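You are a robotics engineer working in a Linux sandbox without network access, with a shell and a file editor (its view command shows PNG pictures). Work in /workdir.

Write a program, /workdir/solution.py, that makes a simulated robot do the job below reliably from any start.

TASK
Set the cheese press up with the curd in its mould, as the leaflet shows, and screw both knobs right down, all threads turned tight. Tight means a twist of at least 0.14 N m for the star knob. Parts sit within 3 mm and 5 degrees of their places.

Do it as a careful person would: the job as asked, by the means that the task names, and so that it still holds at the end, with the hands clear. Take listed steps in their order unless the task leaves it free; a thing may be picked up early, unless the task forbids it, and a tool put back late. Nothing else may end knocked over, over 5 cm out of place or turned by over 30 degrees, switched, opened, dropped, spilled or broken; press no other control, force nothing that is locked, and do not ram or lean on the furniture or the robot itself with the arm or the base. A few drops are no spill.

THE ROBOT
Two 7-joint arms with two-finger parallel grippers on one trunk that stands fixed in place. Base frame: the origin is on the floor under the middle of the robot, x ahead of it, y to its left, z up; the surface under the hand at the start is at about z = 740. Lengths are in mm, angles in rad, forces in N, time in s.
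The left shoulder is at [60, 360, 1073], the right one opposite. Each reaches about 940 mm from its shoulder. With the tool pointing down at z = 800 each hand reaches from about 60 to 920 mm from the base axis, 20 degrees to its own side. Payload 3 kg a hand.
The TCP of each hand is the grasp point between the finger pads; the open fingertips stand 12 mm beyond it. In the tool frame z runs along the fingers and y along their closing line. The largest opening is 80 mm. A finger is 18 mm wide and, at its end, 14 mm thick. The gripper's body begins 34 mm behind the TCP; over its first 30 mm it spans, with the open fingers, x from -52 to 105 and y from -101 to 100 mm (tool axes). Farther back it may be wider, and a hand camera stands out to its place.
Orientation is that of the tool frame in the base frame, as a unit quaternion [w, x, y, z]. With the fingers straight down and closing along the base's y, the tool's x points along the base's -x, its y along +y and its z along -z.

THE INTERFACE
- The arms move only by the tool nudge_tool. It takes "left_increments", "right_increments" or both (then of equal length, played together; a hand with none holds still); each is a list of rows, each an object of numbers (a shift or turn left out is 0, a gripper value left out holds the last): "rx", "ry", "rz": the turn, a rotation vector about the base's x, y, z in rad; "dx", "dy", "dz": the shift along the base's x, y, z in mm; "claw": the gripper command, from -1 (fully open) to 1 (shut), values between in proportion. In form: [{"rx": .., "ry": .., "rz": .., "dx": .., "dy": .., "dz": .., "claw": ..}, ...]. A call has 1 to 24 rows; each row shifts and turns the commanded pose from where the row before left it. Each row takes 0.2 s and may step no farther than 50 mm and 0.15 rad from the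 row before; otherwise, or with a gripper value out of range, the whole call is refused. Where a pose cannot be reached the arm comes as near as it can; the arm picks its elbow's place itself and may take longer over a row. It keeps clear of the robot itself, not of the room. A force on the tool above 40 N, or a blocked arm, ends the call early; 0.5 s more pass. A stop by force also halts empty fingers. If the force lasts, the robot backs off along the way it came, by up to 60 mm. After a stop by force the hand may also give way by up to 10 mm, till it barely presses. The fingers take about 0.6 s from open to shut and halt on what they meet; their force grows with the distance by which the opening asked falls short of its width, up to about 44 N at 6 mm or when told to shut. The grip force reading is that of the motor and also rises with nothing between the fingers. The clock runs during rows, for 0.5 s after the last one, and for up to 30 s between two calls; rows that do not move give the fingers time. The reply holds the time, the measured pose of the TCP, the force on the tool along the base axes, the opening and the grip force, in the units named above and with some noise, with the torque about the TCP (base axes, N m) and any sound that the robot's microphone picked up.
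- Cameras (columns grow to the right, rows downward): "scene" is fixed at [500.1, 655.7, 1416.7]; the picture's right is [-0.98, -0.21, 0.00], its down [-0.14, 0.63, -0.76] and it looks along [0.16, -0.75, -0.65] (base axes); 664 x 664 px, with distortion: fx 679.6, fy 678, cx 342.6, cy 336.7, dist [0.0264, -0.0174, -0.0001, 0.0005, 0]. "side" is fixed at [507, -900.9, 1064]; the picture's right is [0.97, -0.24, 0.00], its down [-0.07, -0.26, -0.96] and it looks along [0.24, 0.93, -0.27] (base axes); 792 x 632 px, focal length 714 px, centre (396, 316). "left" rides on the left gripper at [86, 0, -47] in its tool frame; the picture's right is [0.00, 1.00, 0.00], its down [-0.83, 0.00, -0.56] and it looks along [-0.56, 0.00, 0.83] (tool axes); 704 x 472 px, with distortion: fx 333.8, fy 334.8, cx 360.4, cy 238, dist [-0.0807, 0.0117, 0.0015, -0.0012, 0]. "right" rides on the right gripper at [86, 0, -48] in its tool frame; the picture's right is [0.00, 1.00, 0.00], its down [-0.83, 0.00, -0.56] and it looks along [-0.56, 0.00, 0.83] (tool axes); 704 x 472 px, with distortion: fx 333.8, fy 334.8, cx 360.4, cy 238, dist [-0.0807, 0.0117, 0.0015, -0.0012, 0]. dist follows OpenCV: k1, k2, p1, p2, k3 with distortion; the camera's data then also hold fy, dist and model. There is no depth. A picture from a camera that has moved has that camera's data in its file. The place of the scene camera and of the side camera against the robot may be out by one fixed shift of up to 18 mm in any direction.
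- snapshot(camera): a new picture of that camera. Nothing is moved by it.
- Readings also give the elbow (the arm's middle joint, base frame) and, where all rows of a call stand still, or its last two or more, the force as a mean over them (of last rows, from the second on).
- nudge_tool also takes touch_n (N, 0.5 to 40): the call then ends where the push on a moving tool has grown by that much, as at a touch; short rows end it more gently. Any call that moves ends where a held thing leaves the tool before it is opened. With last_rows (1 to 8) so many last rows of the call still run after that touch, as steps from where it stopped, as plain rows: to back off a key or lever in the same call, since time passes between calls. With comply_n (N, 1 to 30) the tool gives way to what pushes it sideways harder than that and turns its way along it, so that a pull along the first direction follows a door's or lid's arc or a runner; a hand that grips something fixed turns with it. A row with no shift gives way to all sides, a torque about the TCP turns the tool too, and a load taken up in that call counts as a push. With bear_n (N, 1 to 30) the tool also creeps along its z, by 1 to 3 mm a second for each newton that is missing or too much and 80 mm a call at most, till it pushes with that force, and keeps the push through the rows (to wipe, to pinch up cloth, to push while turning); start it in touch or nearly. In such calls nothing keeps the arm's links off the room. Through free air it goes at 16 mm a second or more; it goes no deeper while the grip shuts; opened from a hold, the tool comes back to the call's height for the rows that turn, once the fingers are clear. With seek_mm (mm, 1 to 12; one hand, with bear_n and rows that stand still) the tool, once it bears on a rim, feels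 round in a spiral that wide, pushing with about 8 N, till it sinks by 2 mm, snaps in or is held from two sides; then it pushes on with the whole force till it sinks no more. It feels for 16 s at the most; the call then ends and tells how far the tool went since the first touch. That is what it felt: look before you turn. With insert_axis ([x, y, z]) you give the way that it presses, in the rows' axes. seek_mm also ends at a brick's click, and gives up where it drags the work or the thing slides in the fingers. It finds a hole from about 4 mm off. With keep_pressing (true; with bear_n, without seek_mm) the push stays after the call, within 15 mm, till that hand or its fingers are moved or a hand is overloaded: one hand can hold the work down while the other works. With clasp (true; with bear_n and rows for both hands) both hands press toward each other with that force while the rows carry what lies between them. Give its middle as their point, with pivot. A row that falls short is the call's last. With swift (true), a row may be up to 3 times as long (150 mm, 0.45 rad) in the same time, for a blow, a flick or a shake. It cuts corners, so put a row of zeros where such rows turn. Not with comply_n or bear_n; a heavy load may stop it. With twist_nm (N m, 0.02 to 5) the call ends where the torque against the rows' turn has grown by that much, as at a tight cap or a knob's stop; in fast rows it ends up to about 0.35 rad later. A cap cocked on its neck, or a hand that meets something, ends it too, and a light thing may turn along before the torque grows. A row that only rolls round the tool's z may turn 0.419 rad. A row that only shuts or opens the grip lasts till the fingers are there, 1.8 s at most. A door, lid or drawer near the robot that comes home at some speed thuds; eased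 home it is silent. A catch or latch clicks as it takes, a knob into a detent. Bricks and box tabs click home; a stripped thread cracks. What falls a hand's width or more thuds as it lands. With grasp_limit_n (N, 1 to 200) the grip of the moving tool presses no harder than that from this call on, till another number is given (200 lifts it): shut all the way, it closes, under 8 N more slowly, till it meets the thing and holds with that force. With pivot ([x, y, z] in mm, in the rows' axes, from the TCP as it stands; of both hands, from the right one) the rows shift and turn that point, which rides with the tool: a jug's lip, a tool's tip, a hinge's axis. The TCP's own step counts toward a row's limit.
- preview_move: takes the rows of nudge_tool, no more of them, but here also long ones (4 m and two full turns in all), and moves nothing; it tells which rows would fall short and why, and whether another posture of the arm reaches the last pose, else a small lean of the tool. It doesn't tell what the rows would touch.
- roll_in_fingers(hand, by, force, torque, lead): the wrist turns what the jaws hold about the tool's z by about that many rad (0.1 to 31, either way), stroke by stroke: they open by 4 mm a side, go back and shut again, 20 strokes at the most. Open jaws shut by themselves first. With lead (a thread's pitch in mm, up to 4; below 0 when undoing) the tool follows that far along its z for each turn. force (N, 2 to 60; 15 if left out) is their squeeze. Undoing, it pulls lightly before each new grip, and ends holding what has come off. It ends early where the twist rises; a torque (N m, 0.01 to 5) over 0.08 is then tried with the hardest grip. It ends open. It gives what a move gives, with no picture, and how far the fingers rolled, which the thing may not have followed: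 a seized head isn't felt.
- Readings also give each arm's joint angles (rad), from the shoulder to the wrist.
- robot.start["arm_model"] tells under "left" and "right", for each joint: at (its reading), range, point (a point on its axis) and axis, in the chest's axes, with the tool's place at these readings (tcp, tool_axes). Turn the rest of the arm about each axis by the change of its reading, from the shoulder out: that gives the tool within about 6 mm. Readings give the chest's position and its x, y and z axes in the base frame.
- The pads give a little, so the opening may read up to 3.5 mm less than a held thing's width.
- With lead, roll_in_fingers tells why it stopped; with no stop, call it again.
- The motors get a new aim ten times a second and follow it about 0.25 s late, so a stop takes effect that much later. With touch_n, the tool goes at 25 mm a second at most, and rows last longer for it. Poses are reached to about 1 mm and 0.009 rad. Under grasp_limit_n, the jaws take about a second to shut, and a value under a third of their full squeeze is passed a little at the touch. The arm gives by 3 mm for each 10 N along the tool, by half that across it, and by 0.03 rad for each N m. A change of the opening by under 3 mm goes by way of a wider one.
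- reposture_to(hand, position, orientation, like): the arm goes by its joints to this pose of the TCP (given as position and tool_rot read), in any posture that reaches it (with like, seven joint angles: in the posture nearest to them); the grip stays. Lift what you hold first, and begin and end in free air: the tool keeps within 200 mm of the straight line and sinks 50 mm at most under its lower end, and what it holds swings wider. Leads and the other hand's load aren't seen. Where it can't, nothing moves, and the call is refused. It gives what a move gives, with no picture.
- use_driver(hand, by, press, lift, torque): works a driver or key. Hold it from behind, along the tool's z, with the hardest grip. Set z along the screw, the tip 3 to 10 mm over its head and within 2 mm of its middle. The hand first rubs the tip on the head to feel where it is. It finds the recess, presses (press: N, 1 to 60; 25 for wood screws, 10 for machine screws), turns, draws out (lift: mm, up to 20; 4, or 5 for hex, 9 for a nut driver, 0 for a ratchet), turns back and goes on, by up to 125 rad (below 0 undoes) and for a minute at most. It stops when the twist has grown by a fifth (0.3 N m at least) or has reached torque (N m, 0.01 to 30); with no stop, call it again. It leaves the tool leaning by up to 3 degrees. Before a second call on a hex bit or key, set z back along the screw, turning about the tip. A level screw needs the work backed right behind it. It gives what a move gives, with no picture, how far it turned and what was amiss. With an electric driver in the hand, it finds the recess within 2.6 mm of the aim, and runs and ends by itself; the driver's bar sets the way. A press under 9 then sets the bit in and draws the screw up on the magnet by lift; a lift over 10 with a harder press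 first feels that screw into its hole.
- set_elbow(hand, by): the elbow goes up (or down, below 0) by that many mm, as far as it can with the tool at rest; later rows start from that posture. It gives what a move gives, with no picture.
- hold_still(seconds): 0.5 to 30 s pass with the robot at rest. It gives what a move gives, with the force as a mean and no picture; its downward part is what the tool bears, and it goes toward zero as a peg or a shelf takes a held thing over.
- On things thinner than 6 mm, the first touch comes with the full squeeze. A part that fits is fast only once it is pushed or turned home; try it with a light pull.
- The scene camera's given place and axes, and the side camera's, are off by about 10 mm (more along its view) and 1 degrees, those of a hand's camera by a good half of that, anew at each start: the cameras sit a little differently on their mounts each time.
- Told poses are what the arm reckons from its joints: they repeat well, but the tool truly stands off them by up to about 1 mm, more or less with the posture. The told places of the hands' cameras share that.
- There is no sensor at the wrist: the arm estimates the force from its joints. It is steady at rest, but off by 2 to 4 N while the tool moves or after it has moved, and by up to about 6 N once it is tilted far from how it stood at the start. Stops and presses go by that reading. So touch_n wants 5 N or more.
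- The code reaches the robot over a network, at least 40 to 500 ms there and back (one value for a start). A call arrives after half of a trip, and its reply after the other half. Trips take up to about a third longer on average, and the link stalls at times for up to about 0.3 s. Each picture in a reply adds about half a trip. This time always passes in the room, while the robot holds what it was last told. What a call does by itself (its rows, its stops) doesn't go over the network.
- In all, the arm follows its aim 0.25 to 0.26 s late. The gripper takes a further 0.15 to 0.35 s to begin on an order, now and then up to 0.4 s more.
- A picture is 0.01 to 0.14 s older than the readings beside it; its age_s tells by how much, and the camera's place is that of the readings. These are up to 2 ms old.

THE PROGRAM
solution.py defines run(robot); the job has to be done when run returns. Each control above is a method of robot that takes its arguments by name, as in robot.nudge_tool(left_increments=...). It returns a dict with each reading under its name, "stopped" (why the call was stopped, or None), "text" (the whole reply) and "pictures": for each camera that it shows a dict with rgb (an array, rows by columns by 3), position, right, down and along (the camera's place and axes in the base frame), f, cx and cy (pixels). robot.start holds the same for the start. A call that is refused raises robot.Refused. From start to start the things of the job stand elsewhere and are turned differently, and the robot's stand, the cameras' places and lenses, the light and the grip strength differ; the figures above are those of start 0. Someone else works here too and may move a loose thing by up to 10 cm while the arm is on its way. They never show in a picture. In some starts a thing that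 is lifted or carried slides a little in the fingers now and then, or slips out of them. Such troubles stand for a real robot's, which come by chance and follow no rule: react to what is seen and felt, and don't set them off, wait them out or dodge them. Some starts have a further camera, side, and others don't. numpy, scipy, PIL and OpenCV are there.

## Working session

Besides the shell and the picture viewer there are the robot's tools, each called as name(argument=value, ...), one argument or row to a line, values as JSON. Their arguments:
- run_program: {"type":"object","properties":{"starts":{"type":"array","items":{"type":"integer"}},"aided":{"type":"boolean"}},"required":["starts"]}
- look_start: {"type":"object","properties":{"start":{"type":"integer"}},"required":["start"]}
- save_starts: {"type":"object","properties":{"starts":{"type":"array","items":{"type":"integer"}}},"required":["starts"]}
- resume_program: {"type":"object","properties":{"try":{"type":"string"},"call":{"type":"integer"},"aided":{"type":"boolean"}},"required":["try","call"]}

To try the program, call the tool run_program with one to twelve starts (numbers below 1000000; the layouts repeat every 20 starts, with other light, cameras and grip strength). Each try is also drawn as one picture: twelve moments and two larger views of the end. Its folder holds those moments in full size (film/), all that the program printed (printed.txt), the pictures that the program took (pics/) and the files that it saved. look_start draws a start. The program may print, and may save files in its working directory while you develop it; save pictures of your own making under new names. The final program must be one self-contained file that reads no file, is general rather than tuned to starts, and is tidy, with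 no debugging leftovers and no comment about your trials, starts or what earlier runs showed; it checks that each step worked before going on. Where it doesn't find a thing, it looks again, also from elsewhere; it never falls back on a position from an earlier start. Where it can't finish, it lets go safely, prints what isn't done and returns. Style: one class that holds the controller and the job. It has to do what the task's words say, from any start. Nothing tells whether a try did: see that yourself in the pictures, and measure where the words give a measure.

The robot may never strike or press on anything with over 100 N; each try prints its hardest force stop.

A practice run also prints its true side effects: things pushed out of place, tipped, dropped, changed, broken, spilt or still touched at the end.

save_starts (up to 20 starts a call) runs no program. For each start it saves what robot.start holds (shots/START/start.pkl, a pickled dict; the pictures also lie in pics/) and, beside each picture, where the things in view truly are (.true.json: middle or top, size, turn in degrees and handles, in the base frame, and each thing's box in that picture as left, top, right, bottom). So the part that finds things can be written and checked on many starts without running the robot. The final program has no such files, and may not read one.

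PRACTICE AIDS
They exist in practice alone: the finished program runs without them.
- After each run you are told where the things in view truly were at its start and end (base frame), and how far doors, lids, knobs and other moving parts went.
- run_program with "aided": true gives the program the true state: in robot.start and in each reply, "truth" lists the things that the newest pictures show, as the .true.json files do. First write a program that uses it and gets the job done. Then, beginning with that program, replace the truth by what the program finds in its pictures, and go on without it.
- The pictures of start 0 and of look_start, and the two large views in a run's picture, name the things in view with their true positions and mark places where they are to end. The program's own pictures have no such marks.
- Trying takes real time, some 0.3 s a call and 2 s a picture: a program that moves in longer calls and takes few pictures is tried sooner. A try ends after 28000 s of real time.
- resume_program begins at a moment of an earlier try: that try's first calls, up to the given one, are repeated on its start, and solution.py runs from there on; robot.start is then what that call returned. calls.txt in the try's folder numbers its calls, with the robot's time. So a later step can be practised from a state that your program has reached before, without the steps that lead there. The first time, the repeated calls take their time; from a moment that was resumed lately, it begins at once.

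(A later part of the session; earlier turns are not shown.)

```bash
cd /workdir && cat src/f_job.py
```

```text
# ---------------------------------------------------------------- the controller and the job

# Each part, with the rod that it goes on, in the leaflet's order.
STEPS = [("tray", 0), ("mould", 0), ("curd", 0), ("follower", 0), ("pusher", 0), ("oak bar", 0),
         *[("spring", x) for x in RODS], ("red bar", 0), *[("collar", x) for x in RODS], *[("knob", x) for x in RODS]]
# Where the left hand's camera stands to look over the table, its heading and its lean; the right one's are mirrored.
LOOKOUTS = [((590, 10, 1090), 0.35, 0.3), ((600, 230, 1090), -0.6, 0.3), ((730, 300, 1040), 0.0, 0.12),
            ((600, 460, 1090), 0.0, 0.3)]
OTHER_LOOKOUTS = [(0, 0, 0), (45, 70, 0), (-45, -50, -20)]
PARKING = (490, 540, 1040)
LEGS_PER_STEP = 30
AWKWARD = 24
# The grip on a knob and the twist at which a stroke ends: while running it down, and while tightening it.
# The firm grip only slips over the lobes at well above the twist that counts as tight.
RUNNING, FIRM = Record(grip=20, twist=0.22), Record(grip=30, twist=1.0)


def rows_through(poses, step, swing=0.14):
    """The rows that lead through these poses, none longer than step or turning more than swing."""
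    rows = []
    for start, end in zip(poses, poses[1:]):
        change = difference(start, end)
        count = math.ceil(max(np.linalg.norm(change[:3]) / step, np.linalg.norm(change[3:]) / swing, 0.1))
        rows += [dict(zip(("dx", "dy", "dz", "rx", "ry", "rz"), map(float, change / count)))] * count
    return rows


class CheesePress:
    """Drives the two arms and does the job, leg by leg. A leg that goes wrong raises RuntimeError,
    and the next one is chosen from how things then stand."""

    def __init__(self, robot):
        self.robot, self.reading = robot, robot.start
        self.mounts, self.table_colours = {}, {}
        self.things, self.fitted, self.tightened, self.snags = [], [], [], []
        self.base = self.bare = self.held = self.busy = None
        self.lookouts, self.legs = itertools.cycle(OTHER_LOOKOUTS), collections.Counter()

    # ---- moving

    def tool(self, hand):
        w, *vector = self.reading[hand + "_tool_rot"]
        pose = shift(*self.reading[hand + "_position"])
        pose[:3, :3] = Rotation.from_quat([*vector, w]).as_matrix()
        return pose

    def width(self, hand):
        return self.reading[hand + "_grip_width"]

    def at(self, hand, goal):
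        miss = difference(self.tool(hand), goal)
        return np.linalg.norm(miss[:3]) < 5 and np.linalg.norm(miss[3:]) < 0.04

    def play(self, hand, rows, **options):
        """Plays the rows and tells whether they ran to their end."""
        for first in range(0, len(rows), 24):
            self.reading = self.robot.nudge_tool(**{hand + "_increments": rows[first:first + 24]}, **options)
            if self.reading["stopped"]:
                return False
        return True

    def move(self, hand, *poses, step=30.0):
        if not self.play(hand, rows_through([self.tool(hand), *poses], step)):
            raise RuntimeError(f"the {hand} arm was stopped: {self.reading['stopped']}")

    def feel(self, hand, *poses, step=5.0, force=8.0):
        """Moves slowly, stops at a touch, and tells whether the way was free."""
        return self.play(hand, rows_through([self.tool(hand), *poses], step, 0.05), touch_n=force)

    def creep(self, hand, *poses):
        if not (self.feel(hand, *poses, step=10.0) and self.at(hand, poses[-1])):
            self.snags.append(poses[-1])
            raise RuntimeError(f"the {hand} hand did not get through: {self.reading['stopped'] or 'it fell short'}")

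    def descend(self, hand, goal):
        """Lines up over the goal and comes straight down to it."""
        self.creep(hand, *straight_up(hand, goal, max(0, (self.tool(hand) - goal)[2, 3]))[::-1])

    def rise(self, hand, height):
        self.move(hand, *straight_up(hand, self.tool(hand), height)[1:], step=8)

    def open_to(self, hand, opening):
        self.play(hand, [{"claw": float(np.clip(1 - opening / 40, -1, 1))}])

    def shut(self, hand, force):
        self.play(hand, [{"claw": 1.0}], grasp_limit_n=force)
        if force < 8:  # So light a grip builds up slowly.
            self.reading = self.robot.hold_still(seconds=3)

    def straighten(self, hand, goal, leeway):
        """Brings the arm back to the posture that the plans count on, if it has strayed from it."""
        angles = joint_angles(hand, goal)
        if abs(self.reading[hand + "_joint angles"][6] - angles[6]) > leeway or not self.at(hand, goal):
            *vector, w = Rotation.from_matrix(goal[:3, :3]).as_quat().tolist()
            with contextlib.suppress(self.robot.Refused):
                self.reading = self.robot.reposture_to(hand=hand, position=goal[:3, 3].tolist(),
                                                       orientation=[w, *vector], like=angles)
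        if not self.at(hand, goal):
            self.snags.append(goal)
            raise RuntimeError(f"the {hand} arm fell short")

    def others(self, *parts):
        return [thing for thing in self.things if not any(thing is part for part in parts)]

    def scene(self, *without):
        """The scene in which to carry a plan out: with a little more slack than it was made with."""
        return relief(self.others(*without), self.snags, 2.5)

    def travel(self, hand, goal, high=False):
        """Goes clear of everything to a pose straight over the goal, with the other arm out of the way.
        It keeps over the height of the loose parts or, if high, of the rods, wherever they may be."""
        if self.busy not in (None, hand):
            self.park(self.busy)
        self.busy, part, load = hand, None, None
        if self.held and self.held.hand == hand:
            part, skin = self.held.part, SHAPES[self.held.part.kind].skin
            load = carry(self.held.grip, skin[::len(skin) // 400 + 1])
        loose = [SHAPES[thing.kind].height for thing in self.others(part, *self.fitted) if thing.kind in PARTS]
        floor = TABLE + 28 + max([ROD_TOP if high else 30, *loose])
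        tools = route(self.scene(part), hand, self.tool(hand), goal, self.width(hand), load, floor)
        self.move(hand, *straight_up(hand, self.tool(hand), (tools[0] - self.tool(hand))[2, 3])[1:])
        self.straighten(hand, self.tool(hand), 0.5)
        self.move(hand, *tools[2:-1:2], tools[-1])
        self.straighten(hand, tools[-1], 0.15)

    def park(self, hand):
        self.travel(hand, shift(*PARKING * np.array([1, SIDES[hand], 1])) @ DOWN, high=True)
        self.busy = None

    # ---- looking

    def look(self, hand):
        """A view; if the hand holds a part that shows in it, also a new measure of how that sits in the fingers."""
        self.reading = self.robot.hold_still(seconds=0.5)
        held = self.held if self.held and self.held.hand == hand else None
        picture = self.robot.snapshot(camera=hand)["pictures"][hand]
        view = make_view(hand, picture, self.reading[hand + "_position"], self.width(hand) + bool(held))
        if hand in self.mounts:
            view.camera, view.table = view.tool @ self.mounts[hand], self.table_colours[hand]
        if held:
            grip, share = fit_held(view, held.part.kind, held.grip)
            if share > 0.35:
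                held.grip, view.load = grip, [Record(kind=held.part.kind, pose=view.tool @ grip)]
        return view

    def sweep_table(self, hand, offset):
        """Pictures of that hand's half of the table."""
        views, side = [], SIDES[hand]
        for place, yaw, lean in LOOKOUTS:
            axes = turn(side * yaw * Z) @ turn(lean * Y) @ DOWN
            self.travel(hand, shift(*np.add(place, offset) * (1, side, 1)) @ axes @ shift(*-CAMERA_MOUNT[:3, 3]), True)
            if not self.held and self.width(hand) < 75:
                self.open_to(hand, 80)
            views.append(self.look(hand))
        return views

    def survey(self):
        """Finds every thing, and how the cameras sit on the hands."""
        views, things, offset = [], [], next(self.lookouts)
        self.park("right")
        for hand in SIDES:
            own = self.sweep_table(hand, offset)
            mount = mount_from_pads(own)
            for view in own:
                view.camera = view.tool @ mount
            self.mounts[hand], self.table_colours[hand] = mount, table_colour(own)
            for view in own:
                view.table = self.table_colours[hand]
            views += own
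        for kind in (*GROUNDS, "leaflet", *PARTS):
            things += detect(kind, views, PARTS.get(kind, 1), things)
        if not any(thing.kind == "base" and sure(thing) for thing in things):
            raise RuntimeError("the base is nowhere to be seen")
        self.things, self.base = things, things[0]
        face_pins(self.base, views)
        self.mounts = adjust(views, self.mounts, [t for t in things if t.kind != "leaflet" and t.share > 0.5])
        for view in views:
            view.camera = view.tool @ self.mounts[view.hand]
        self.bare = bare_ground(views, things)

    def close_up(self, part):
        """Pictures of a part from nearby, from two sides."""
        hand, views = "left" if part.pose[1, 3] > 0 else "right", []
        x, y, _ = part.pose[:3, 3] - SHOULDERS[hand]
        for yaw in (-0.7, 0.7):
            self.travel(hand, shift(*part.pose[:2, 3], TABLE + 120) @ turn((math.atan2(y, x) + yaw) * Z) @ DOWN)
            views.append(self.look(hand))
        return views

    def search(self, kind, others):
        """Looks over the table for a thing of that kind, apart from the others; first with the hand that is out.
        A part must also show from nearby. Gives None if there is none."""
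        views, found, offset = [], [], next(self.lookouts)
        for hand, least, most in zip(sorted(SIDES, key=lambda hand: hand != self.busy), (0.52, 0.33), (2, 4)):
            views += self.sweep_table(hand, offset)
            for guess in [thing for thing in detect_anyhow(kind, views, others) if thing.share > least][:most]:
                found += filter(sure, [confirm(guess, self.close_up(guess), others) if kind in PARTS else guess])
                if found and found[-1].share > 0.55:
                    return found[-1]
        return max(found, key=lambda thing: thing.share, default=None)

    def find(self, kind, x):
        """Looks for a missing part: over the table and, failing that, on its seat."""
        if part := self.search(kind, self.things):
            self.things.append(part)
            return
        part = Record(kind=kind, pose=self.seat(kind, x))
        ways = {hand: seatings(self.scene(), hand, kind, part.pose) for hand in SIDES}
        hand = min(SIDES, key=lambda hand: ways[hand].costs.min())
        self.travel(hand, ways[hand].tools[ways[hand].costs.argmin()])
        self.things.append(part)
        self.fitted.append(part)
        self.check_seated(hand, x, HANDLING[kind].seat)

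    def forget(self, part):
        """Gives up the place of a part that is not there, so that it is looked for anew."""
        self.things = self.others(part)
        self.fitted = [thing for thing in self.fitted if thing is not part]
        raise RuntimeError(f"the {part.kind} is not where it was")

    def support(self, kind):
        return next(thing for thing in (self.base, *self.fitted) if thing.kind == HANDLING[kind].support)

    def seat(self, kind, x):
        """The pose of a part at home in the press."""
        support = self.support(kind)
        under = HANDLING[support.kind].seat if support is not self.base else 0
        return shift(*carry(support.pose, (x, 0, HANDLING[kind].seat - under))) @ turn(heading(self.base.pose) * Z)

    def shift_press(self, pose):
        """Takes a new pose for the base, and carries the fitted parts along."""
        change = shift(*pose[:3, 3]) @ turn(heading(pose) * Z) @ inverse(self.base.pose)
        for thing in (self.base, *self.fitted):
            thing.pose = change @ thing.pose

    def sight_base(self, views):
        """Measures where the base stands. If it is not near its place, it is looked for, and the leg ends."""
        if not in_sight(views, self.base, self.fitted):
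            return
        pose, share = fit_standing(views, "base", self.base.pose, self.fitted, [1.5, 1.5, 0.7, 0.001, 0.001, 0.01])
        if share < 0.55:
            wider = fit_standing(views, "base", pose, self.fitted, [6, 6, 0.7, 0.001, 0.001, 0.08], 30, 0.7)
            pose, share = wider if wider[1] > share + 0.08 else (pose, share)
        if share < 0.35:
            if found := self.search("base", []):
                self.shift_press(found.pose @ turn(math.pi * (found.pose[:3, 0] @ self.base.pose[:3, 0] < 0) * Z))
            raise RuntimeError("the base was not where it had been")
        self.shift_press(pose)

    def sight_seat(self, views, kind, x):
        """Measures where the press stands, and then the very thing that the part goes into or over."""
        support, before = self.support(kind), self.base.pose
        self.sight_base(views)
        if HANDLING[kind].entry == ROD_TOP:
            starts = [pose for pose in (self.base.pose, before) if np.linalg.norm((pose - self.base.pose)[:3, 3]) < 2.5]
            fits = [fit_rod_tops(views, pose, [x] if x else RODS) for pose in starts]
            self.shift_press(max(fits, key=lambda entry: entry[1])[0])
        elif support is not self.base:
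            support.pose = fit_standing(views, support.kind, support.pose, [self.base, *self.fitted[:-2]],
                                        [1, 1, 0.5, 0.001, 0.001, 0.01 * (support.kind == "tray")], 1)[0]

    # ---- taking parts

    def holding(self):
        width, squash = self.width(self.held.hand), 14 if self.held.part.kind == "curd" else 5.5
        return width > 0.4 and -squash < width - self.held.width < 3.5

    def approach(self, part, plan):
        """Comes down over a part and looks at it twice on the way.
        Gives the planned tool pose, set right by those looks, or None if the part lies too differently."""
        hand, planned, views = plan.hand, part.pose, []
        self.travel(hand, raised(plan.tool, 75))
        self.open_to(hand, plan.opening)
        for height in (75, 42):
            self.descend(hand, raised(part.pose @ inverse(planned) @ plan.tool, height))
            views.append(self.look(hand))
            found = settle(part.kind, part.pose, views, self.others(part))
            if found.share < 0.42 or fit_standing(views[-1:], part.kind, found.pose, [self.base], np.zeros(6), 1)[1] < 0.3:
                self.forget(part)
            part.pose = found.pose
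            if np.abs(difference(planned, part.pose) / (5, 5, 4, 0.1, 0.1, 0.3)).max() > 1:
                return None
        return part.pose @ inverse(planned) @ plan.tool

    def take(self, part, plan):
        hand, tool = plan.hand, self.approach(part, plan)
        if tool is None:
            return
< truncated lines 291-311 >
...ath], 4.5), bear_n=8, insert_axis=[0, 0, -1])
        there = shift(*(self.tool(hand) - tool)[:2, 3]) @ part.pose
        part.pose = resting(part.kind, way_of(part.kind, there), there, self.things, (0, 0))
        self.rise(hand, 40)

    def tow(self, plan):
        """Lifts one end of the press a little by its rod, and draws it along."""
        hand, grip = plan.hand, inverse(self.base.pose) @ plan.tool
        self.travel(hand, raised(plan.tool, 40))
        self.open_to(hand, plan.opening)
        self.descend(hand, raised(plan.tool, 40))
        self.sight_seat([self.look(hand)], "knob", plan.x)
        tool = self.base.pose @ grip
        self.descend(hand, tool)
        self.shut(hand, 200)
        lifted = shift(*carry(turn(heading(self.base.pose) * Z), (-math.copysign(5, plan.x), 0, 10))) @ tool
        if self.width(hand) > 4:
            self.play(hand, rows_through([tool, *[change @ lifted for change in plan.path], plan.path[-1] @ tool], 5.5))
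        made = min(plan.path, key=lambda change: np.linalg.norm((change @ tool - self.tool(hand))[:2, 3]))
        self.shift_press(made @ self.base.pose)
        self.open_to(hand, plan.opening)
        self.rise(hand, 45)
        self.sight_base([self.look(hand)])

    def make_room(self, part, x):
        """Draws a flat part into reach, or the press to a handier place. Tells whether there was a way to."""
        others, press = self.others(part), [self.base, *self.fitted]
        if part.kind in PRESS_POINTS and (plan := plan_drag(part, others, self.bare, self.snags)):
            self.drag(part, plan)
        elif plan := plan_tow(press, RODS[len(self.tightened):], part, self.seat(part.kind, x),
                              self.others(part, *press), self.bare, self.snags):
            self.tow(plan)
        return plan is not None

    def reach_for(self, part, x, plan, cost):
        """Takes a part by this plan or, where the cost is high, does something that lowers it."""
        if cost > AWKWARD and self.make_room(part, x):
            return
        loose = [thing for thing in self.others(part, *self.fitted) if thing.kind in PARTS]
        if np.isfinite(cost):
            self.take(part, plan)
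        elif plan := plan_clearing(loose, [self.base.pose, part.pose], self.things, self.bare, self.snags):
            self.take(plan.part, plan)
        else:
            self.forget(part)

    def fetch(self, kind, x):
        """Takes a part of that kind, or does what is needed before it can be taken."""
        seat = self.seat(kind, x)
        part = min((thing for thing in self.others(*self.fitted) if thing.kind == kind), default=None,
                   key=lambda thing: np.linalg.norm((thing.pose - seat)[:2, 3]))
        if part is None:
            self.find(kind, x)
            return
        if way_of(kind, part.pose).tip:
            plan = plan_righting(part, self.others(part), self.bare, self.snags)
        else:
            plan = plan_move(part, seat, self.others(part), self.bare, self.snags)
        costs = [plan_strokes(relief(self.things), self.base.pose @ shift(rod, 0, KNOB_DOWN)).cost
                 for rod in RODS[len(self.tightened):] if kind == "knob"]
        self.reach_for(part, x, plan, max([plan.cost, *costs]))

    def stranded(self):
        """A small part that will be out of reach behind the press once the oak bar is on; None if there is none."""
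        fixed = [thing for thing in self.things if thing.kind not in PARTS]
        fixed.append(Record(kind="oak bar", pose=self.seat("oak bar", 0)))
        return next((part for part in self.things if PARTS.get(part.kind) == 2 and pick_cost(part, fixed, ()) == math.inf), None)

    def gather(self, part):
        plan = plan_clearing([part], [self.base.pose, part.pose], self.things, self.bare, self.snags)
        self.reach_for(part, RODS[0], plan, plan.cost if plan else math.inf)

    # ---- leaving parts

    def let_go(self, gap):
        held, self.held = self.held, None
        held.part.pose = self.tool(held.hand) @ held.grip
        self.open_to(held.hand, held.width + gap)

    def put_aside(self):
        """Sets the held part down: on the spot chosen for it, or else on the handiest free one."""
        held, hand, part = self.held, self.held.hand, self.held.part
        scene, spots = self.scene(part), [held.spot]
        if held.spot is None:
            spots = free_spots(scene, part.kind, self.others(part), self.bare)
            spots = sorted(spots, key=lambda spot: np.linalg.norm((spot - self.tool(hand))[:2, 3]))[:300:3]
        held.spot = None
        ways = [set_downs(scene, hand, part.kind, spot, held.stance @ inverse(held.grip)[None], held.width) for spot in spots]
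        way = min(ways, key=lambda way: way.costs[0], default=None)
        if way is None or not np.isfinite(way.costs[0]):
            raise RuntimeError(f"there is no place to put the {part.kind}")
        spot = way.tools[0] @ held.grip
        self.travel(hand, raised(way.tools[0], 30))
        self.descend(hand, raised(way.tools[0], 22))
        self.look(hand)
        self.feel(hand, raised(spot @ inverse(held.grip), way.rises[0] + 0.5), step=3.0, force=6.0)
        self.let_go(12)
        if held.stance[2, 2] < 0.999:  # It tips over by itself, and is looked for anew.
            self.things = self.others(part)
            self.reading = self.robot.hold_still(seconds=1)
        self.rise(hand, 35)

    def insert(self, x, way):
        """Brings the held part over its place, lines it up by sight and lowers it home."""
        held, hand, kind, views = self.held, self.held.hand, self.held.part.kind, []
        how, spin = HANDLING[kind], inverse(self.seat(kind, x)) @ way.tools[0] @ held.grip
        top = max(how.entry, how.seat + way.rises[0])

        def over(height, aside=(0, 0)):
            tool = raised(self.seat(kind, x) @ spin @ inverse(held.grip), height - how.seat)
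            return nudged(tool, np.r_[aside @ unit(tool[:3, :2].T * (1, 1, 0)), 0, 0, 0])

        def over_now():
            return how.seat + (self.tool(hand) - over(how.seat))[2, 3]

        def sight():
            views.append(self.look(hand))
            if not views[-1].load:
                raise RuntimeError(f"the {kind} does not show in the fingers")
            self.sight_seat(views[-3:], kind, x)

        for aside in ((20, 55), (20, -55)) if kind.endswith("bar") else [(0, 0)]:
            self.travel(hand, over(top + 35, aside))
            sight()
        for height in (top + 45, top + 9) if over_now() > top + 70 else [top + 9]:
            self.descend(hand, over(height))
            sight()
        for aside in (0, 0, 1.5, -1.5, 3, -3):
            needed = rises(self.scene(held.part), hand, over(how.seat)[None], how.width + 7)[1, 0]
            goal = how.seat + np.clip(needed, 0.3 if kind in ("tray", "mould", "knob") else 1.2, way.rises[0] + 3)
            self.creep(hand, over(top + 4, (aside, 0)))
            if self.feel(hand, over(max(goal, how.entry - 8), (aside, 0)), step=2.0, force=6.0) and goal < how.entry - 8:
                self.feel(hand, over(goal), step=4.0, force=12.0)
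            if over_now() < min(goal + 3, how.entry - 3):
                return
            self.rise(hand, top + 8 - over_now())
            views.clear()
            sight()
        raise RuntimeError(f"the {kind} does not go in")

    def check_seated(self, hand, x, home):
        """Backs off and looks whether the newest part rests on its seat, at that height over the base's underside."""
        *around, part = self.base, *self.fitted
        kind, views, how = part.kind, [], HANDLING[part.kind]
        leeway = 8 if kind in ("curd", "spring") else 3.5  # These show poorly; the part on top of them tells more.
        spread = np.array([1, 1, 1.5, 0.01, 0.01, 0 if kind in ROUND else 0.15 if kind == "knob" else 0.02])
        part.pose = shift(*self.seat(kind, x)[:2, 3], self.base.pose[2, 3] + home) @ turn(heading(part.pose) * Z)
        for _ in range(2):
            self.rise(hand, 35)
            views.append(self.look(hand))
            self.sight_base(views)
            pose, share = fit_standing(views, kind, part.pose, around, spread)
            for height in steps(0, how.entry - home, 5) if share < 0.62 else ():
                other = fit_standing(views, kind, raised(part.pose, height), around, spread * (2, 2, 2, 6, 6, 2), 6)
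                pose, share = other if other[1] > share + 0.08 else (pose, share)
            miss = difference(part.pose, pose)
            if share > 0.4 and np.abs(miss[:5] / (leeway, leeway, leeway, 0.08, 0.08)).max() < 1:
                part.pose = pose if leeway < 5 else part.pose
                return
        if share < 0.4:
            self.forget(part)
        self.fitted.pop().pose = pose
        raise RuntimeError(f"the {kind} is not down on its seat")

    def place(self, kind, x):
        """Fits the held part, or puts it aside to be taken anew."""
        held, hand, part, seat = self.held, self.held.hand, self.held.part, self.seat(kind, x)
        self.reading, held.tries = self.robot.hold_still(seconds=0.5), held.tries + 1
        if self.holding():
            due = part.kind == kind and held.spot is None and held.tries < 3
            way = due and seatings(self.scene(part), hand, kind, seat, inverse(held.grip)[None])
            if not (due and np.isfinite(way.costs[0])):
                self.put_aside()
                return
            self.insert(x, way)
        else:
            self.snags.append(held.taken)
        self.let_go(7)
        if part.kind != kind or np.linalg.norm((part.pose - self.seat(kind, x))[:2, 3]) > 15:
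            self.forget(part)
        self.fitted.append(part)
        self.check_seated(hand, x, HANDLING[kind].seat)

    def sight_knob(self, view, knob):
        """Measures how a knob stands on its rod. Gives how far it is turned back from what was thought,
        or None if it does not show there."""
        pose, share = max((fit_standing([view], "knob", knob.pose @ turn(k * LOBE / 4 * Z), [self.base],
                                        [1, 1, 0.4, 0.002, 0.002, 0.1], 2) for k in range(4)), key=lambda entry: entry[1])
        if share < 0.4:
            return None
        lag = (heading(pose) - heading(knob.pose) + LOBE / 4) % LOBE - LOBE / 4
        knob.pose = shift(*pose[:3, 3]) @ turn((heading(knob.pose) + lag) * Z)
        return lag

    def stroke(self, hand, knob, angle, manner):
        """Grips a knob, turns it down by that angle or until it resists, and lets go.
        Gives how far the hand went and whether it was resisted."""
        start, axis = self.tool(hand), shift(*knob.pose[:3, 3])
        self.shut(hand, manner.grip)
        tools = [axis @ shift(z=-part * (PITCH / (2 * math.pi) + 0.7 / angle)) @ turn(-part * Z) @ inverse(axis) @ start
                 for part in steps(0, angle, 0.14)]
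        gripped = self.width(hand) > 30
        resisted = gripped and not self.play(hand, rows_through(tools, 20, 0.149), twist_nm=manner.twist)
        turned, gripped = -heading(self.tool(hand) @ inverse(start)), self.width(hand) > 30
        self.open_to(hand, 48)
        if not gripped:
            raise RuntimeError("the fingers lost the knob")
        knob.pose = raised(knob.pose, -PITCH * turned / (2 * math.pi)) @ turn(-turned * Z)
        return turned, resisted

    def screw_down(self, knob, x):
        """Turns a knob down its rod, stroke by stroke. The twist that the arm feels is rough, so each sign of
        resistance is followed by a short, firm stroke: the knob is tight once it is seen to stay behind in that."""
        plan = plan_strokes(self.scene(knob), self.base.pose @ shift(x, 0, KNOB_DOWN))
        if not np.isfinite(plan.cost):
            raise RuntimeError("there is no way to turn the knob")
        hand, manner, resisted = plan.hand, RUNNING, False

        def hold(angle):
            return shift(*knob.pose[:3, 3]) @ turn(angle * Z) @ plan.grip

        def on_lobes(highest):
            return highest - (highest - heading(knob.pose)) % LOBE

        self.travel(hand, raised(hold(on_lobes(plan.high + 0.1)), 40))
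        self.open_to(hand, 48)
        self.descend(hand, raised(hold(on_lobes(plan.high + 0.1)), 35))
        view = self.look(hand)
        self.sight_base([view])
        if self.sight_knob(view, knob) is None:
            self.forget(knob)
        angle = on_lobes(plan.high + 0.1)
        self.descend(hand, hold(angle))
        for _ in range(int(12 * 2 * math.pi / (plan.high - plan.low))):
            lag = self.sight_knob(self.look(hand), knob)
            if lag is None:
                raise RuntimeError("the knob does not show between the fingers")
            if manner is FIRM and lag > 0.25 and not resisted:
                self.check_seated(hand, x, KNOB_DOWN)
                self.tightened.append(knob)
                return
            manner = FIRM if resisted or abs(lag) > 0.06 else RUNNING
            angle = on_lobes(angle + LOBE / 2)
            if np.abs(difference(self.tool(hand), hold(angle)) / (1, 1, 1, 0.02, 0.02, 0.06)).max() > 1:
                self.move(hand, hold(angle))
            turned, resisted = self.stroke(hand, knob, 0.4 if manner is FIRM else max(angle - plan.low, 0.8), manner)
            way_back = steps(angle - turned, on_lobes(plan.high + 0.1), 0.14)
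            self.move(hand, *map(hold, way_back[1:]))
            angle = way_back[-1]
        raise RuntimeError("the knob does not get tight")

    # ---- the job

    def next_leg(self):
        if self.base is None:
            self.survey()
        elif sum(part.kind == "knob" for part in self.fitted) > len(self.tightened):
            self.screw_down(self.fitted[-1], RODS[len(self.tightened)])
        elif self.held:
            self.place(*STEPS[len(self.fitted)])
        elif not self.fitted and self.legs[0, 0] < LEGS_PER_STEP / 2 and (part := self.stranded()):
            self.gather(part)
        else:
            self.fetch(*STEPS[len(self.fitted)])

    def clear_away(self):
        if self.held and self.holding():
            self.put_aside()
        self.held = None
        if self.busy:
            self.park(self.busy)

    def attempt(self, leg):
        try:
            leg()
        except (RuntimeError, self.robot.Refused) as trouble:
            print("Setback:", trouble)

    def run(self):
        while len(self.tightened) < len(RODS) and max(self.legs.values(), default=0) < LEGS_PER_STEP:
            self.legs[len(self.fitted), len(self.tightened)] += 1
            self.attempt(self.next_leg)
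        for _ in range(3):
            self.attempt(self.clear_away)
        undone = [f"fit the {kind}" for kind, _ in STEPS[len(self.fitted):]]
        undone += ["screw a knob down"] * (len(RODS) - len(self.tightened))
        print("Not done: " + ", ".join(undone) if undone else "The press is set up and both knobs are tight.")


def run(robot):
    CheesePress(robot).run()
```

```bash
cd /workdir && sed -n 283,316p src/f_job.py
```

```text
            if np.abs(difference(planned, part.pose) / (5, 5, 4, 0.1, 0.1, 0.3)).max() > 1:
                return None
        return part.pose @ inverse(planned) @ plan.tool

    def take(self, part, plan):
        hand, tool = plan.hand, self.approach(part, plan)
        if tool is None:
            return
        self.creep(hand, raised(tool, 38), tool)
        frame, local = clasped(part.kind, inverse(self.tool(hand)) @ part.pose)
        self.shut(hand, HANDLING[part.kind].force)
        self.held = Record(hand=hand, part=part, grip=frame @ local, width=plan.width or HANDLING[part.kind].width,
                           taken=tool, spot=plan.spot, stance=plan.stance, tries=0)
        if not self.holding():
            self.held = None
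            self.open_to(hand, plan.opening)
            self.snags.append(tool)
            raise RuntimeError(f"the fingers missed the {part.kind}")
        self.rise(hand, 25)
        self.look(hand)

    def drag(self, part, plan):
        """Presses on a part with the fingertips and draws it along."""
        hand, tool = plan.hand, self.approach(part, plan)
        if tool is None:
            return
        self.creep(hand, raised(tool, 10))
        self.feel(hand, raised(tool, -6), step=2.0, force=6.0)
        self.play(hand, rows_through([change @ tool for change in plan.path], 4.5), bear_n=8, insert_axis=[0, 0, -1])
        there = shift(*(self.tool(hand) - tool)[:2, 3]) @ part.pose
        part.pose = resting(part.kind, way_of(part.kind, there), there, self.things, (0, 0))
        self.rise(hand, 40)

    def tow(self, plan):
```

```bash
cd /workdir && sed -n 1,330p src/e_plan.py
```

```text
# ---------------------------------------------------------------- reach, clearance, grips and paths

SHOULDERS = {"left": np.array([60.0, 360.0, 1073.0]), "right": np.array([60.0, -360.0, 1073.0])}
SIDES = {"left": 1, "right": -1}
DOWN = turn(math.pi * Y)
UPPER_ARM, LOWER_ARM, LONGEST_STRETCH = 326.6, 392.8, 716.5
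ROLL_RANGE = (-3.648, 2.077)
MAP_CORNER, MAP_SIZE = np.array([380, -800]), np.array([820, 1600])
MARGINS = (2, 4, 7, 11, 17, 26, 40)


def lattice(xs, ys, zs):
    return np.array(list(itertools.product(xs, ys, zs)), float)


# Points on the hand's body in the tool's frame: palm, flanks, the box, the camera, its stalk and the last link.
HAND = np.vstack([
    lattice(steps(-32, 32, 11), steps(-101, 101, 11), [-34]), lattice([-32, 32], steps(-101, 101, 11), [-56, -80, -102]),
    lattice(steps(-32, 32, 11), [-101, 101], [-100]), lattice([-25, 25], steps(-97, 75, 12), [-124, -147]),
    lattice([-52, -42], steps(-20, 20, 11), [-39, -60, -82]), lattice(steps(73, 106, 11), steps(-17, 17, 12), [-36, -75]),
    lattice(steps(40, 68, 10), [-8, 8], [-52, -85]), *[circle(49, -z, gap=13)[:, :3] for z in (100, 130, 160, 190)]])
# Points on the wrist, from its middle: toward the hand, along the tool, and toward the arm's inner side.
WRIST = np.vstack([*[circle(52, z, gap=14)[:, :3] for z in steps(-56, 114, 15)], circle(40, 130, gap=14)[:, :3],
                   lattice([20, 35, 50], [52], steps(-48, 48, 16))])
WRIST = WRIST[WRIST[:, 1] > -36]
# Points on the forearm: toward the inner side, across, and back from the wrist.
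FOREARM = np.vstack([circle(54, back, inner, gap=17)[:, :3] for back in steps(35, 300, 22)
                     for inner in {max(0, 76 - 0.29 * back), 0}])


def finger_points(opening):
    """Points on the ends of the fingers and of their shoulders, in the tool's frame."""
    return np.vstack([lattice(steps(low[0], high[0], 4.5), steps(low[1], high[1], 4.7), [high[2]])
                      for low, high in fingers(opening).boxes])


def corner(a, b, opposite):
    """The angle between two sides of a triangle."""
    return np.arccos(np.clip((a ** 2 + b ** 2 - opposite ** 2) / (2 * a * b), -1, 1))


def posture(hand, tools):
    """How an arm stands, elbow up, for each of these tool poses."""
    axis = tools[:, :3, 2]
    hub = tools[:, :3, 3] - 207 * axis - SHOULDERS[hand]
    forearm = unit(unit(hub) - 0.5 * Z)
    for _ in range(4):
        ahead = unit(forearm - (forearm * axis).sum(1, keepdims=True) * axis)
        wrist = hub - 88 * ahead
        stretch = np.linalg.norm(wrist, axis=1, keepdims=True)
        slope = np.arcsin(wrist[:, 2:] / stretch) - corner(stretch, LOWER_ARM, UPPER_ARM) - 0.212
        forearm = np.cos(slope) * unit(wrist * (1, 1, 0)) + np.sin(slope) * Z
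    roll = SIDES[hand] * np.arctan2(-(ahead * tools[:, :3, 1]).sum(1), -(ahead * tools[:, :3, 0]).sum(1))
    roll = np.where(roll > sum(ROLL_RANGE) / 2 + math.pi, roll - 2 * math.pi, roll)
    elbow_hinge, wrist_hinge = unit(np.cross(Z, wrist)), np.cross(ahead, axis)
    twist = np.arctan2((np.cross(wrist_hinge, elbow_hinge) * forearm).sum(1), (wrist_hinge * elbow_hinge).sum(1))
    return Record(wrist=wrist + SHOULDERS[hand], stretch=stretch[:, 0], ahead=ahead, forearm=forearm, roll=roll,
                  inner=-SIDES[hand] * wrist_hinge, twist=SIDES[hand] * twist,
                  flex=np.arccos(np.clip((forearm * axis).sum(1), -1, 1)))


def joint_angles(hand, tool):
    """The angles of that posture for one tool pose."""
    arm, side = posture(hand, tool[None]), SIDES[hand]
    wrist, stretch = arm.wrist[0] - SHOULDERS[hand], arm.stretch[0]
    angles = (-side * math.atan2(wrist[1], wrist[0]), angle_between(Z, wrist) - corner(stretch, UPPER_ARM, LOWER_ARM) - 0.255,
              0, math.pi + 0.467 - corner(UPPER_ARM, LOWER_ARM, stretch), arm.twist[0], arm.flex[0], arm.roll[0])
    return [float(angle) for angle in angles]


def strain(hand, tools, slack=0.0):
    """A cost for each tool pose: low well within reach, endless beyond it or over at the other arm's side."""
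    arm = posture(hand, tools)
    spare = np.minimum(arm.roll - ROLL_RANGE[0], ROLL_RANGE[1] - arm.roll)
    lean = np.arccos(np.clip(-tools[:, 2, 2], -1, 1))
    cost = (np.maximum(arm.stretch - 675, 0) / 20) ** 2 + 4 * np.maximum(0.5 - spare, 0) + 0.6 * (lean / 0.35) ** 2
    fine = ((arm.stretch < LONGEST_STRETCH + slack) & (np.minimum(spare, arm.flex - 0.1) > 0.2 - 0.03 * slack)
            & (np.abs(arm.twist) < 1.3 + 0.06 * slack) & (lean < 1.0 + 0.03 * slack) & (tools[:, 1, 3] * SIDES[hand] > -260 - 3 * slack))
    return np.where(fine, cost + 0.05 * np.abs(arm.roll) + 4 * np.maximum(np.abs(arm.twist) - 0.8, 0), math.inf)


def map_cells(points):
    cells = np.clip((points[..., :2] - MAP_CORNER + 0.5).astype(np.int32), 0, MAP_SIZE - 1)
    return cells[..., 0] * MAP_SIZE[1] + cells[..., 1]


def relief(things, snags=(), slack=0.0):
    """The scene to plan in: a height map of the things for each margin by which they are widened, the frame that
    leads into the maps, the tool poses that went wrong before, and the slack by which limits may be passed."""
    heights = np.full(MAP_SIZE.prod(), TABLE, np.float32)
    for thing in things:
        points = carry(thing.pose, SHAPES[thing.kind].skin)
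        np.maximum.at(heights, map_cells(points), points[:, 2].astype(np.float32))
    maps = [heights.reshape(MAP_SIZE)]
    for growth in np.diff(MARGINS, prepend=0):
        maps.append(cv2.dilate(maps[-1], cv2.getStructuringElement(cv2.MORPH_ELLIPSE, (2 * growth + 1,) * 2)))
    return Record(maps=[heights.ravel() for heights in maps[1:]], frame=shift(), snags=snags, slack=slack)


def spread_out(tools, points):
    return points.astype(np.float32) @ tools[:, :3, :3].transpose(0, 2, 1).astype(np.float32) + tools[:, None, :3, 3]


def rises(scene, hand, tools, opening, load=None):
    """How far each tool pose would have to rise for the arm to clear everything, by ever wider margins."""
    arm = posture(hand, tools)
    wrists, forearms = tools.copy(), tools.copy()
    wrists[:, :3] = np.stack([arm.ahead, tools[:, :3, 2], arm.inner, arm.wrist], 2)
    forearms[:, :3] = np.stack([arm.inner, np.cross(arm.forearm, arm.inner), -arm.forearm, arm.wrist], 2)
    tools, wrists, forearms = scene.frame @ tools, scene.frame @ wrists, scene.frame @ forearms
    groups = [(spread_out(tools, finger_points(opening)), 1.0, (0, 1, 2, 4)), (spread_out(tools, HAND), 4.0, (2, 3, 4, 5)),
              (spread_out(wrists, WRIST), 6.0, (3, 4, 5, 6)), (spread_out(forearms, FOREARM), 6.0, (3, 4, 5, 6))]
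    if load is not None:
        groups.append((spread_out(tools, load), 1.0, (0, 1, 2, 4)))
    needs = []
    for points, gap, levels in groups:
        cells = map_cells(points)
        needs.append([(scene.maps[level][cells] - points[..., 2]).max(1) + gap for level in levels])
    return np.max(needs, 0)


def raised(tools, heights):
    tools = np.array(tools)
    tools[..., 2, 3] += heights
    return tools


def judge(scene, hand, tools, opening, give, per_mm, headroom):
    """The cost of each tool pose and the rise that it needs, of which give is allowed.
    The arm must also reach the pose raised by the headroom."""
    cost = np.maximum(strain(hand, tools, scene.slack), strain(hand, raised(tools, headroom), scene.slack))
    rise, fine = np.zeros(len(tools)), np.flatnonzero(np.isfinite(cost))
    for some in np.array_split(fine, len(fine) // 400 + 1) if len(fine) else ():
        needs = np.maximum(rises(scene, hand, tools[some], opening)[:3], 0)
        options = per_mm * needs + 1.5 * (needs[:, None] < needs - 0.5).sum(1) + np.maximum(needs - give, 0)
        options[needs > give + scene.slack] = math.inf
        rise[some] = np.take_along_axis(needs, options.argmin(0)[None], 0)[0]
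        cost[some] += options.min(0)
    for snag in scene.snags:
        near = np.linalg.norm((tools - snag)[:, :2, 3], axis=1) < 25
        cost += 6 * (near & (np.linalg.norm((tools - snag)[:, :3, :3], axis=(1, 2)) < 0.6))
    return cost, rise


def handling(width, tips, give, seat, entry, drop=1.0, force=200.0, support="base"):
    """width: between the pads. tips: how far the fingertips stay over the part's underside; give: how much more they may.
    seat, entry: that underside's height over the base's, when home and when it first meets the press.
    drop: how far it may slide home after it is let go. support: what it is centred on."""
    return Record(width=width, tips=tips, give=give, seat=seat, entry=entry, drop=drop, force=force, support=support)


HANDLING = {
    "tray": handling(3, 4.5, 1, 23.8, 31),
    "mould": handling(64, 36, 7, 27.2, 33.5, support="tray"),
    "curd": handling(54, 24, 3, 27.2, 91.2, 52, 5.0, support="mould"),
    "follower": handling(16, 12, 7, 75.7, 91.2, 8, support="mould"),
    "pusher": handling(35.6, 17, 7, 83.1, 103.3, 8, support="follower"),
    "oak bar": handling(40, 3, 7, 118.4, ROD_TOP, 52),
    "spring": handling(15.6, 14, 7, 136.3, ROD_TOP, 22),
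    "red bar": handling(24, 1.5, 5, 166.4, ROD_TOP, 14),
    "collar": handling(22, 1.5, 3, 178.1, ROD_TOP, 6),
    "knob": handling(34, 4.5, 7, 196.7, ROD_TOP),
}
KNOB_DOWN, PITCH, LOBE = 189.3, 1.25, math.pi / 3


def grip_pose(tips, lean):
    """The tool leaning about its closing line, its fingers' lowest point at height tips, its pads on the z axis."""
    pose = turn(lean * Y) @ DOWN
    lowest = carry(pose, finger_points(0))[:, 2].min()
    pads = carry(pose, (float(np.clip(-9 * lean, -4, 4)), 0, 7))
    return shift(-pads[0], 0, tips - lowest) @ pose


def grips_for(kind):
    """The ways to hold a part, as tool poses in its frame; their costs; whether each is central enough to fit it;
    and the turns about its axis that leave the part the same."""
    tips, found = HANDLING[kind].tips, []
    if kind == "tray":
        for angle, side, lean, shallow in itertools.product(range(-60, 241, 10), (-1, 1), range(-30, 31, 10), (0, 3, 6)):
            site = turn(angle * DEG * Z) @ shift(50.5) @ turn(side * math.pi / 2 * Z)
            found.append((site @ grip_pose(tips + shallow, lean * DEG), 0.3 * shallow + abs(lean) / 30, True))
        turns = FULL_CIRCLE[:1]
    elif kind.endswith("bar"):
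        for along, lean in itertools.product(range(-72, 73, 6), range(-36, 37, 6)):
            found.append((shift(along) @ grip_pose(tips, lean * DEG), (along / 35) ** 2, abs(along) < 50))
        turns = FULL_CIRCLE[::18]
    else:
        found = [(grip_pose(tips, lean * DEG), 0.0, True) for lean in range(-42, 43, 6)]
        turns = FULL_CIRCLE
    poses, costs, central = (np.array(column) for column in zip(*found))
    camera_low = np.maximum(-poses[:, 2, 0], 0)
    alone = Record(kind=kind, pose=shift(780, 360, TABLE))
    opening = min(80, HANDLING[kind].width + (14 if kind == "tray" else 30))
    free = rises(relief([alone]), "left", alone.pose @ poses, opening)[0] < 0.5
    return Record(poses=poses[free], costs=(costs + (10 if kind == "spring" else 2) * camera_low)[free],
                  central=central[free], turns=turns)


GRIPS = {kind: grips_for(kind) for kind in PARTS}


def judge_turns(scene, hand, poses, grips, *limits):
    """The tool poses that hold a part at each of these poses with each grip, and their costs and rises."""
    tools = poses[:, None] @ grips[None]
    costs, needs = (values.reshape(tools.shape[:2]) for values in judge(scene, hand, tools.reshape(-1, 4, 4), *limits))
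    return Record(tools=tools, costs=costs, rises=needs)


def best_turns(*choices):
    """For each grip, the cheapest of those."""
    found = judge_turns(*choices)
    best = found.costs.argmin(0), np.arange(found.costs.shape[1])
    return Record(tools=found.tools[best], costs=found.costs[best], rises=found.rises[best])


def picks(scene, hand, kind, pose):
    """For each grip, the best way to take a part at this pose, with the fingers wide open or else less so."""
    how, best = HANDLING[kind], None
    poses = pose @ GRIPS[kind].turns[::6 if kind == "knob" else 1]
    for gap, extra in ((14 if kind == "tray" else 30 if kind.endswith("bar") else 20, 0.0), (9, 1.0)):
        opening = min(80, how.width + gap)
        found = best_turns(scene, hand, poses, GRIPS[kind].poses, opening, how.give, 0.5, 60)
        found.costs, found.openings = found.costs + extra + GRIPS[kind].costs, np.full(len(found.costs), opening)
        best = best or found
        better = found.costs < best.costs
        for key, values in vars(found).items():
            getattr(best, key)[better] = values[better]
    return best


def seatings(scene, hand, kind, seat, grips=None):
    """For each of these grips, or else of all, the best way to let a part go at its seat in the press."""
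    how = HANDLING[kind]
    found = best_turns(scene, hand, seat @ GRIPS[kind].turns, GRIPS[kind].poses if grips is None else grips,
                       how.width + 7, how.drop, 0.06, how.entry - how.seat + 14)
    if grips is None:
        found.costs[~GRIPS[kind].central] = math.inf
    return found


def set_downs(scene, hand, kind, spot, grips, width=None):
    """For each grip, the best way to set a part down on a free spot."""
    opening = min(80, (width or HANDLING[kind].width) + 12)
    return best_turns(scene, hand, spot @ GRIPS[kind].turns, grips, opening, 2.5, 0.5, 60)


def plan_strokes(scene, pose):
    """The hand and the grip that turn a knob at this pose best, and the headings between which its strokes run."""
    best, grips = Record(cost=math.inf), GRIPS["knob"].poses
    for hand in SIDES:
        costs = judge_turns(scene, hand, shift(*pose[:3, 3]) @ FULL_CIRCLE, grips, 48, 0.5, 0, 45).costs + GRIPS["knob"].costs
        for lobes in (1, 2):
            worst = np.max([np.roll(costs, -k, 0) for k in range(6 * lobes + 1)], 0) + 6 / lobes
            low, grip = np.unravel_index(worst.argmin(), worst.shape)
            if worst[low, grip] < best.cost:
                best = Record(cost=worst[low, grip], hand=hand, grip=grips[grip], low=low * 10 * DEG,
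                              high=low * 10 * DEG + lobes * LOBE)
    return best


def bare_ground(views, things):
    """A map of where the views show the bare table, or a board or a part lies."""
    seen = 0
    for view in views:
        image, weight = from_above(view, TABLE)
        seen = np.maximum(seen, likeness(log_colour(image) - view.table, "table") * (weight > 0.05))
    to_map = np.float32([[0, CELL, AREA[2] - MAP_CORNER[1]], [CELL, 0, AREA[0] - MAP_CORNER[0]]])
    bare = cv2.warpAffine(np.uint8(cv2.blur(seen, (5, 5)) > 0.25), to_map, tuple(int(n) for n in MAP_SIZE[::-1]))
    bare.ravel()[relief(things).maps[0] > TABLE + 1] = 1
    return cv2.morphologyEx(bare, cv2.MORPH_CLOSE, np.ones((15, 15), np.uint8)).ravel() > 0


def footprint(kind):
    skin = SHAPES[kind].skin
    return skin[::len(skin) // 300] * (1, 1, 0)


def free_spots(scene, kind, things, bare):
    """Poses at which a part would stand level on bare ground, with room round it."""
    outline, spots = footprint(kind), []
    angles = range(0, 360, 30) if kind == "tray" else range(0, 180, 15) if kind.endswith("bar") else [0]
    for x, y in itertools.product(range(570, 800, 20), range(-560, 561, 20)):
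        ground = ground_under(np.array([[x, y, TABLE]]), things)[0]
        if ground > TABLE + 10 or scene.maps[5][map_cells(np.array([x, y]))] > ground + 1.5:
            continue
        for angle in angles:
            pose = shift(x, y, ground) @ turn(angle * DEG * Z)
            cells = map_cells(carry(pose, outline))
            if (scene.maps[4][cells].max() < ground + 1.5 and bare[cells].mean() > 0.97
                    and ground_under(carry(pose, 1.1 * outline), things).min() == ground):
                spots.append(pose)
    return spots


def cheapest(taking, leaving):
    """The cheapest hand and grip, given each hand's ways to take a part and to leave it."""
    hand = min(taking, key=lambda hand: (taking[hand].costs + leaving[hand].costs).min())
    costs, take = taking[hand].costs + leaving[hand].costs, taking[hand]
    k = costs.argmin()
    return Record(cost=costs[k], hand=hand, tool=raised(take.tools[k], take.rises[k]), opening=take.openings[k],
                  grip=k, spot=None, stance=shift(), width=None)


def plan_move(part, seat, others, bare, snags):
    """How to take a part: straight to its seat or, where that is much easier, first to a free spot."""
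    kind, grips = part.kind, GRIPS[part.kind]
    scene, without = relief([part, *others], snags), relief(others, snags)
    taking = {hand: picks(scene, hand, kind, part.pose) for hand in SIDES}
    seating = {hand: seatings(without, hand, kind, seat) for hand in SIDES}
    best = cheapest(taking, seating)
    first = min(taking, key=lambda hand: taking[hand].costs.min())
    least = taking[first].costs.min() + min((ways.costs + grips.costs).min() for ways in seating.values())
    if best.cost < 7 or best.cost <= least + 6:
        return best

    def rough_cost(spot):
        def reach(hand, ways):
            some = np.argsort(ways.costs)[:3]
            tools = spot @ grips.turns[::len(grips.turns) // 6 + 1, None] @ grips.poses[some]
            return min(50, (strain(hand, tools.reshape(-1, 4, 4)).reshape(-1, 3) + ways.costs[some]).min())
        return (np.linalg.norm((spot - part.pose)[:2, 3]) / 300 + reach(first, taking[first])
                + min(reach(hand, seating[hand]) for hand in SIDES))

    for tried, spot in enumerate(sorted(free_spots(without, kind, others, bare), key=rough_cost)[:180:3]):
        if tried >= 12 and np.isfinite(best.cost):
            break
        leg = cheapest({first: taking[first]}, {first: set_downs(without, first, kind, spot, grips.poses)})
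```

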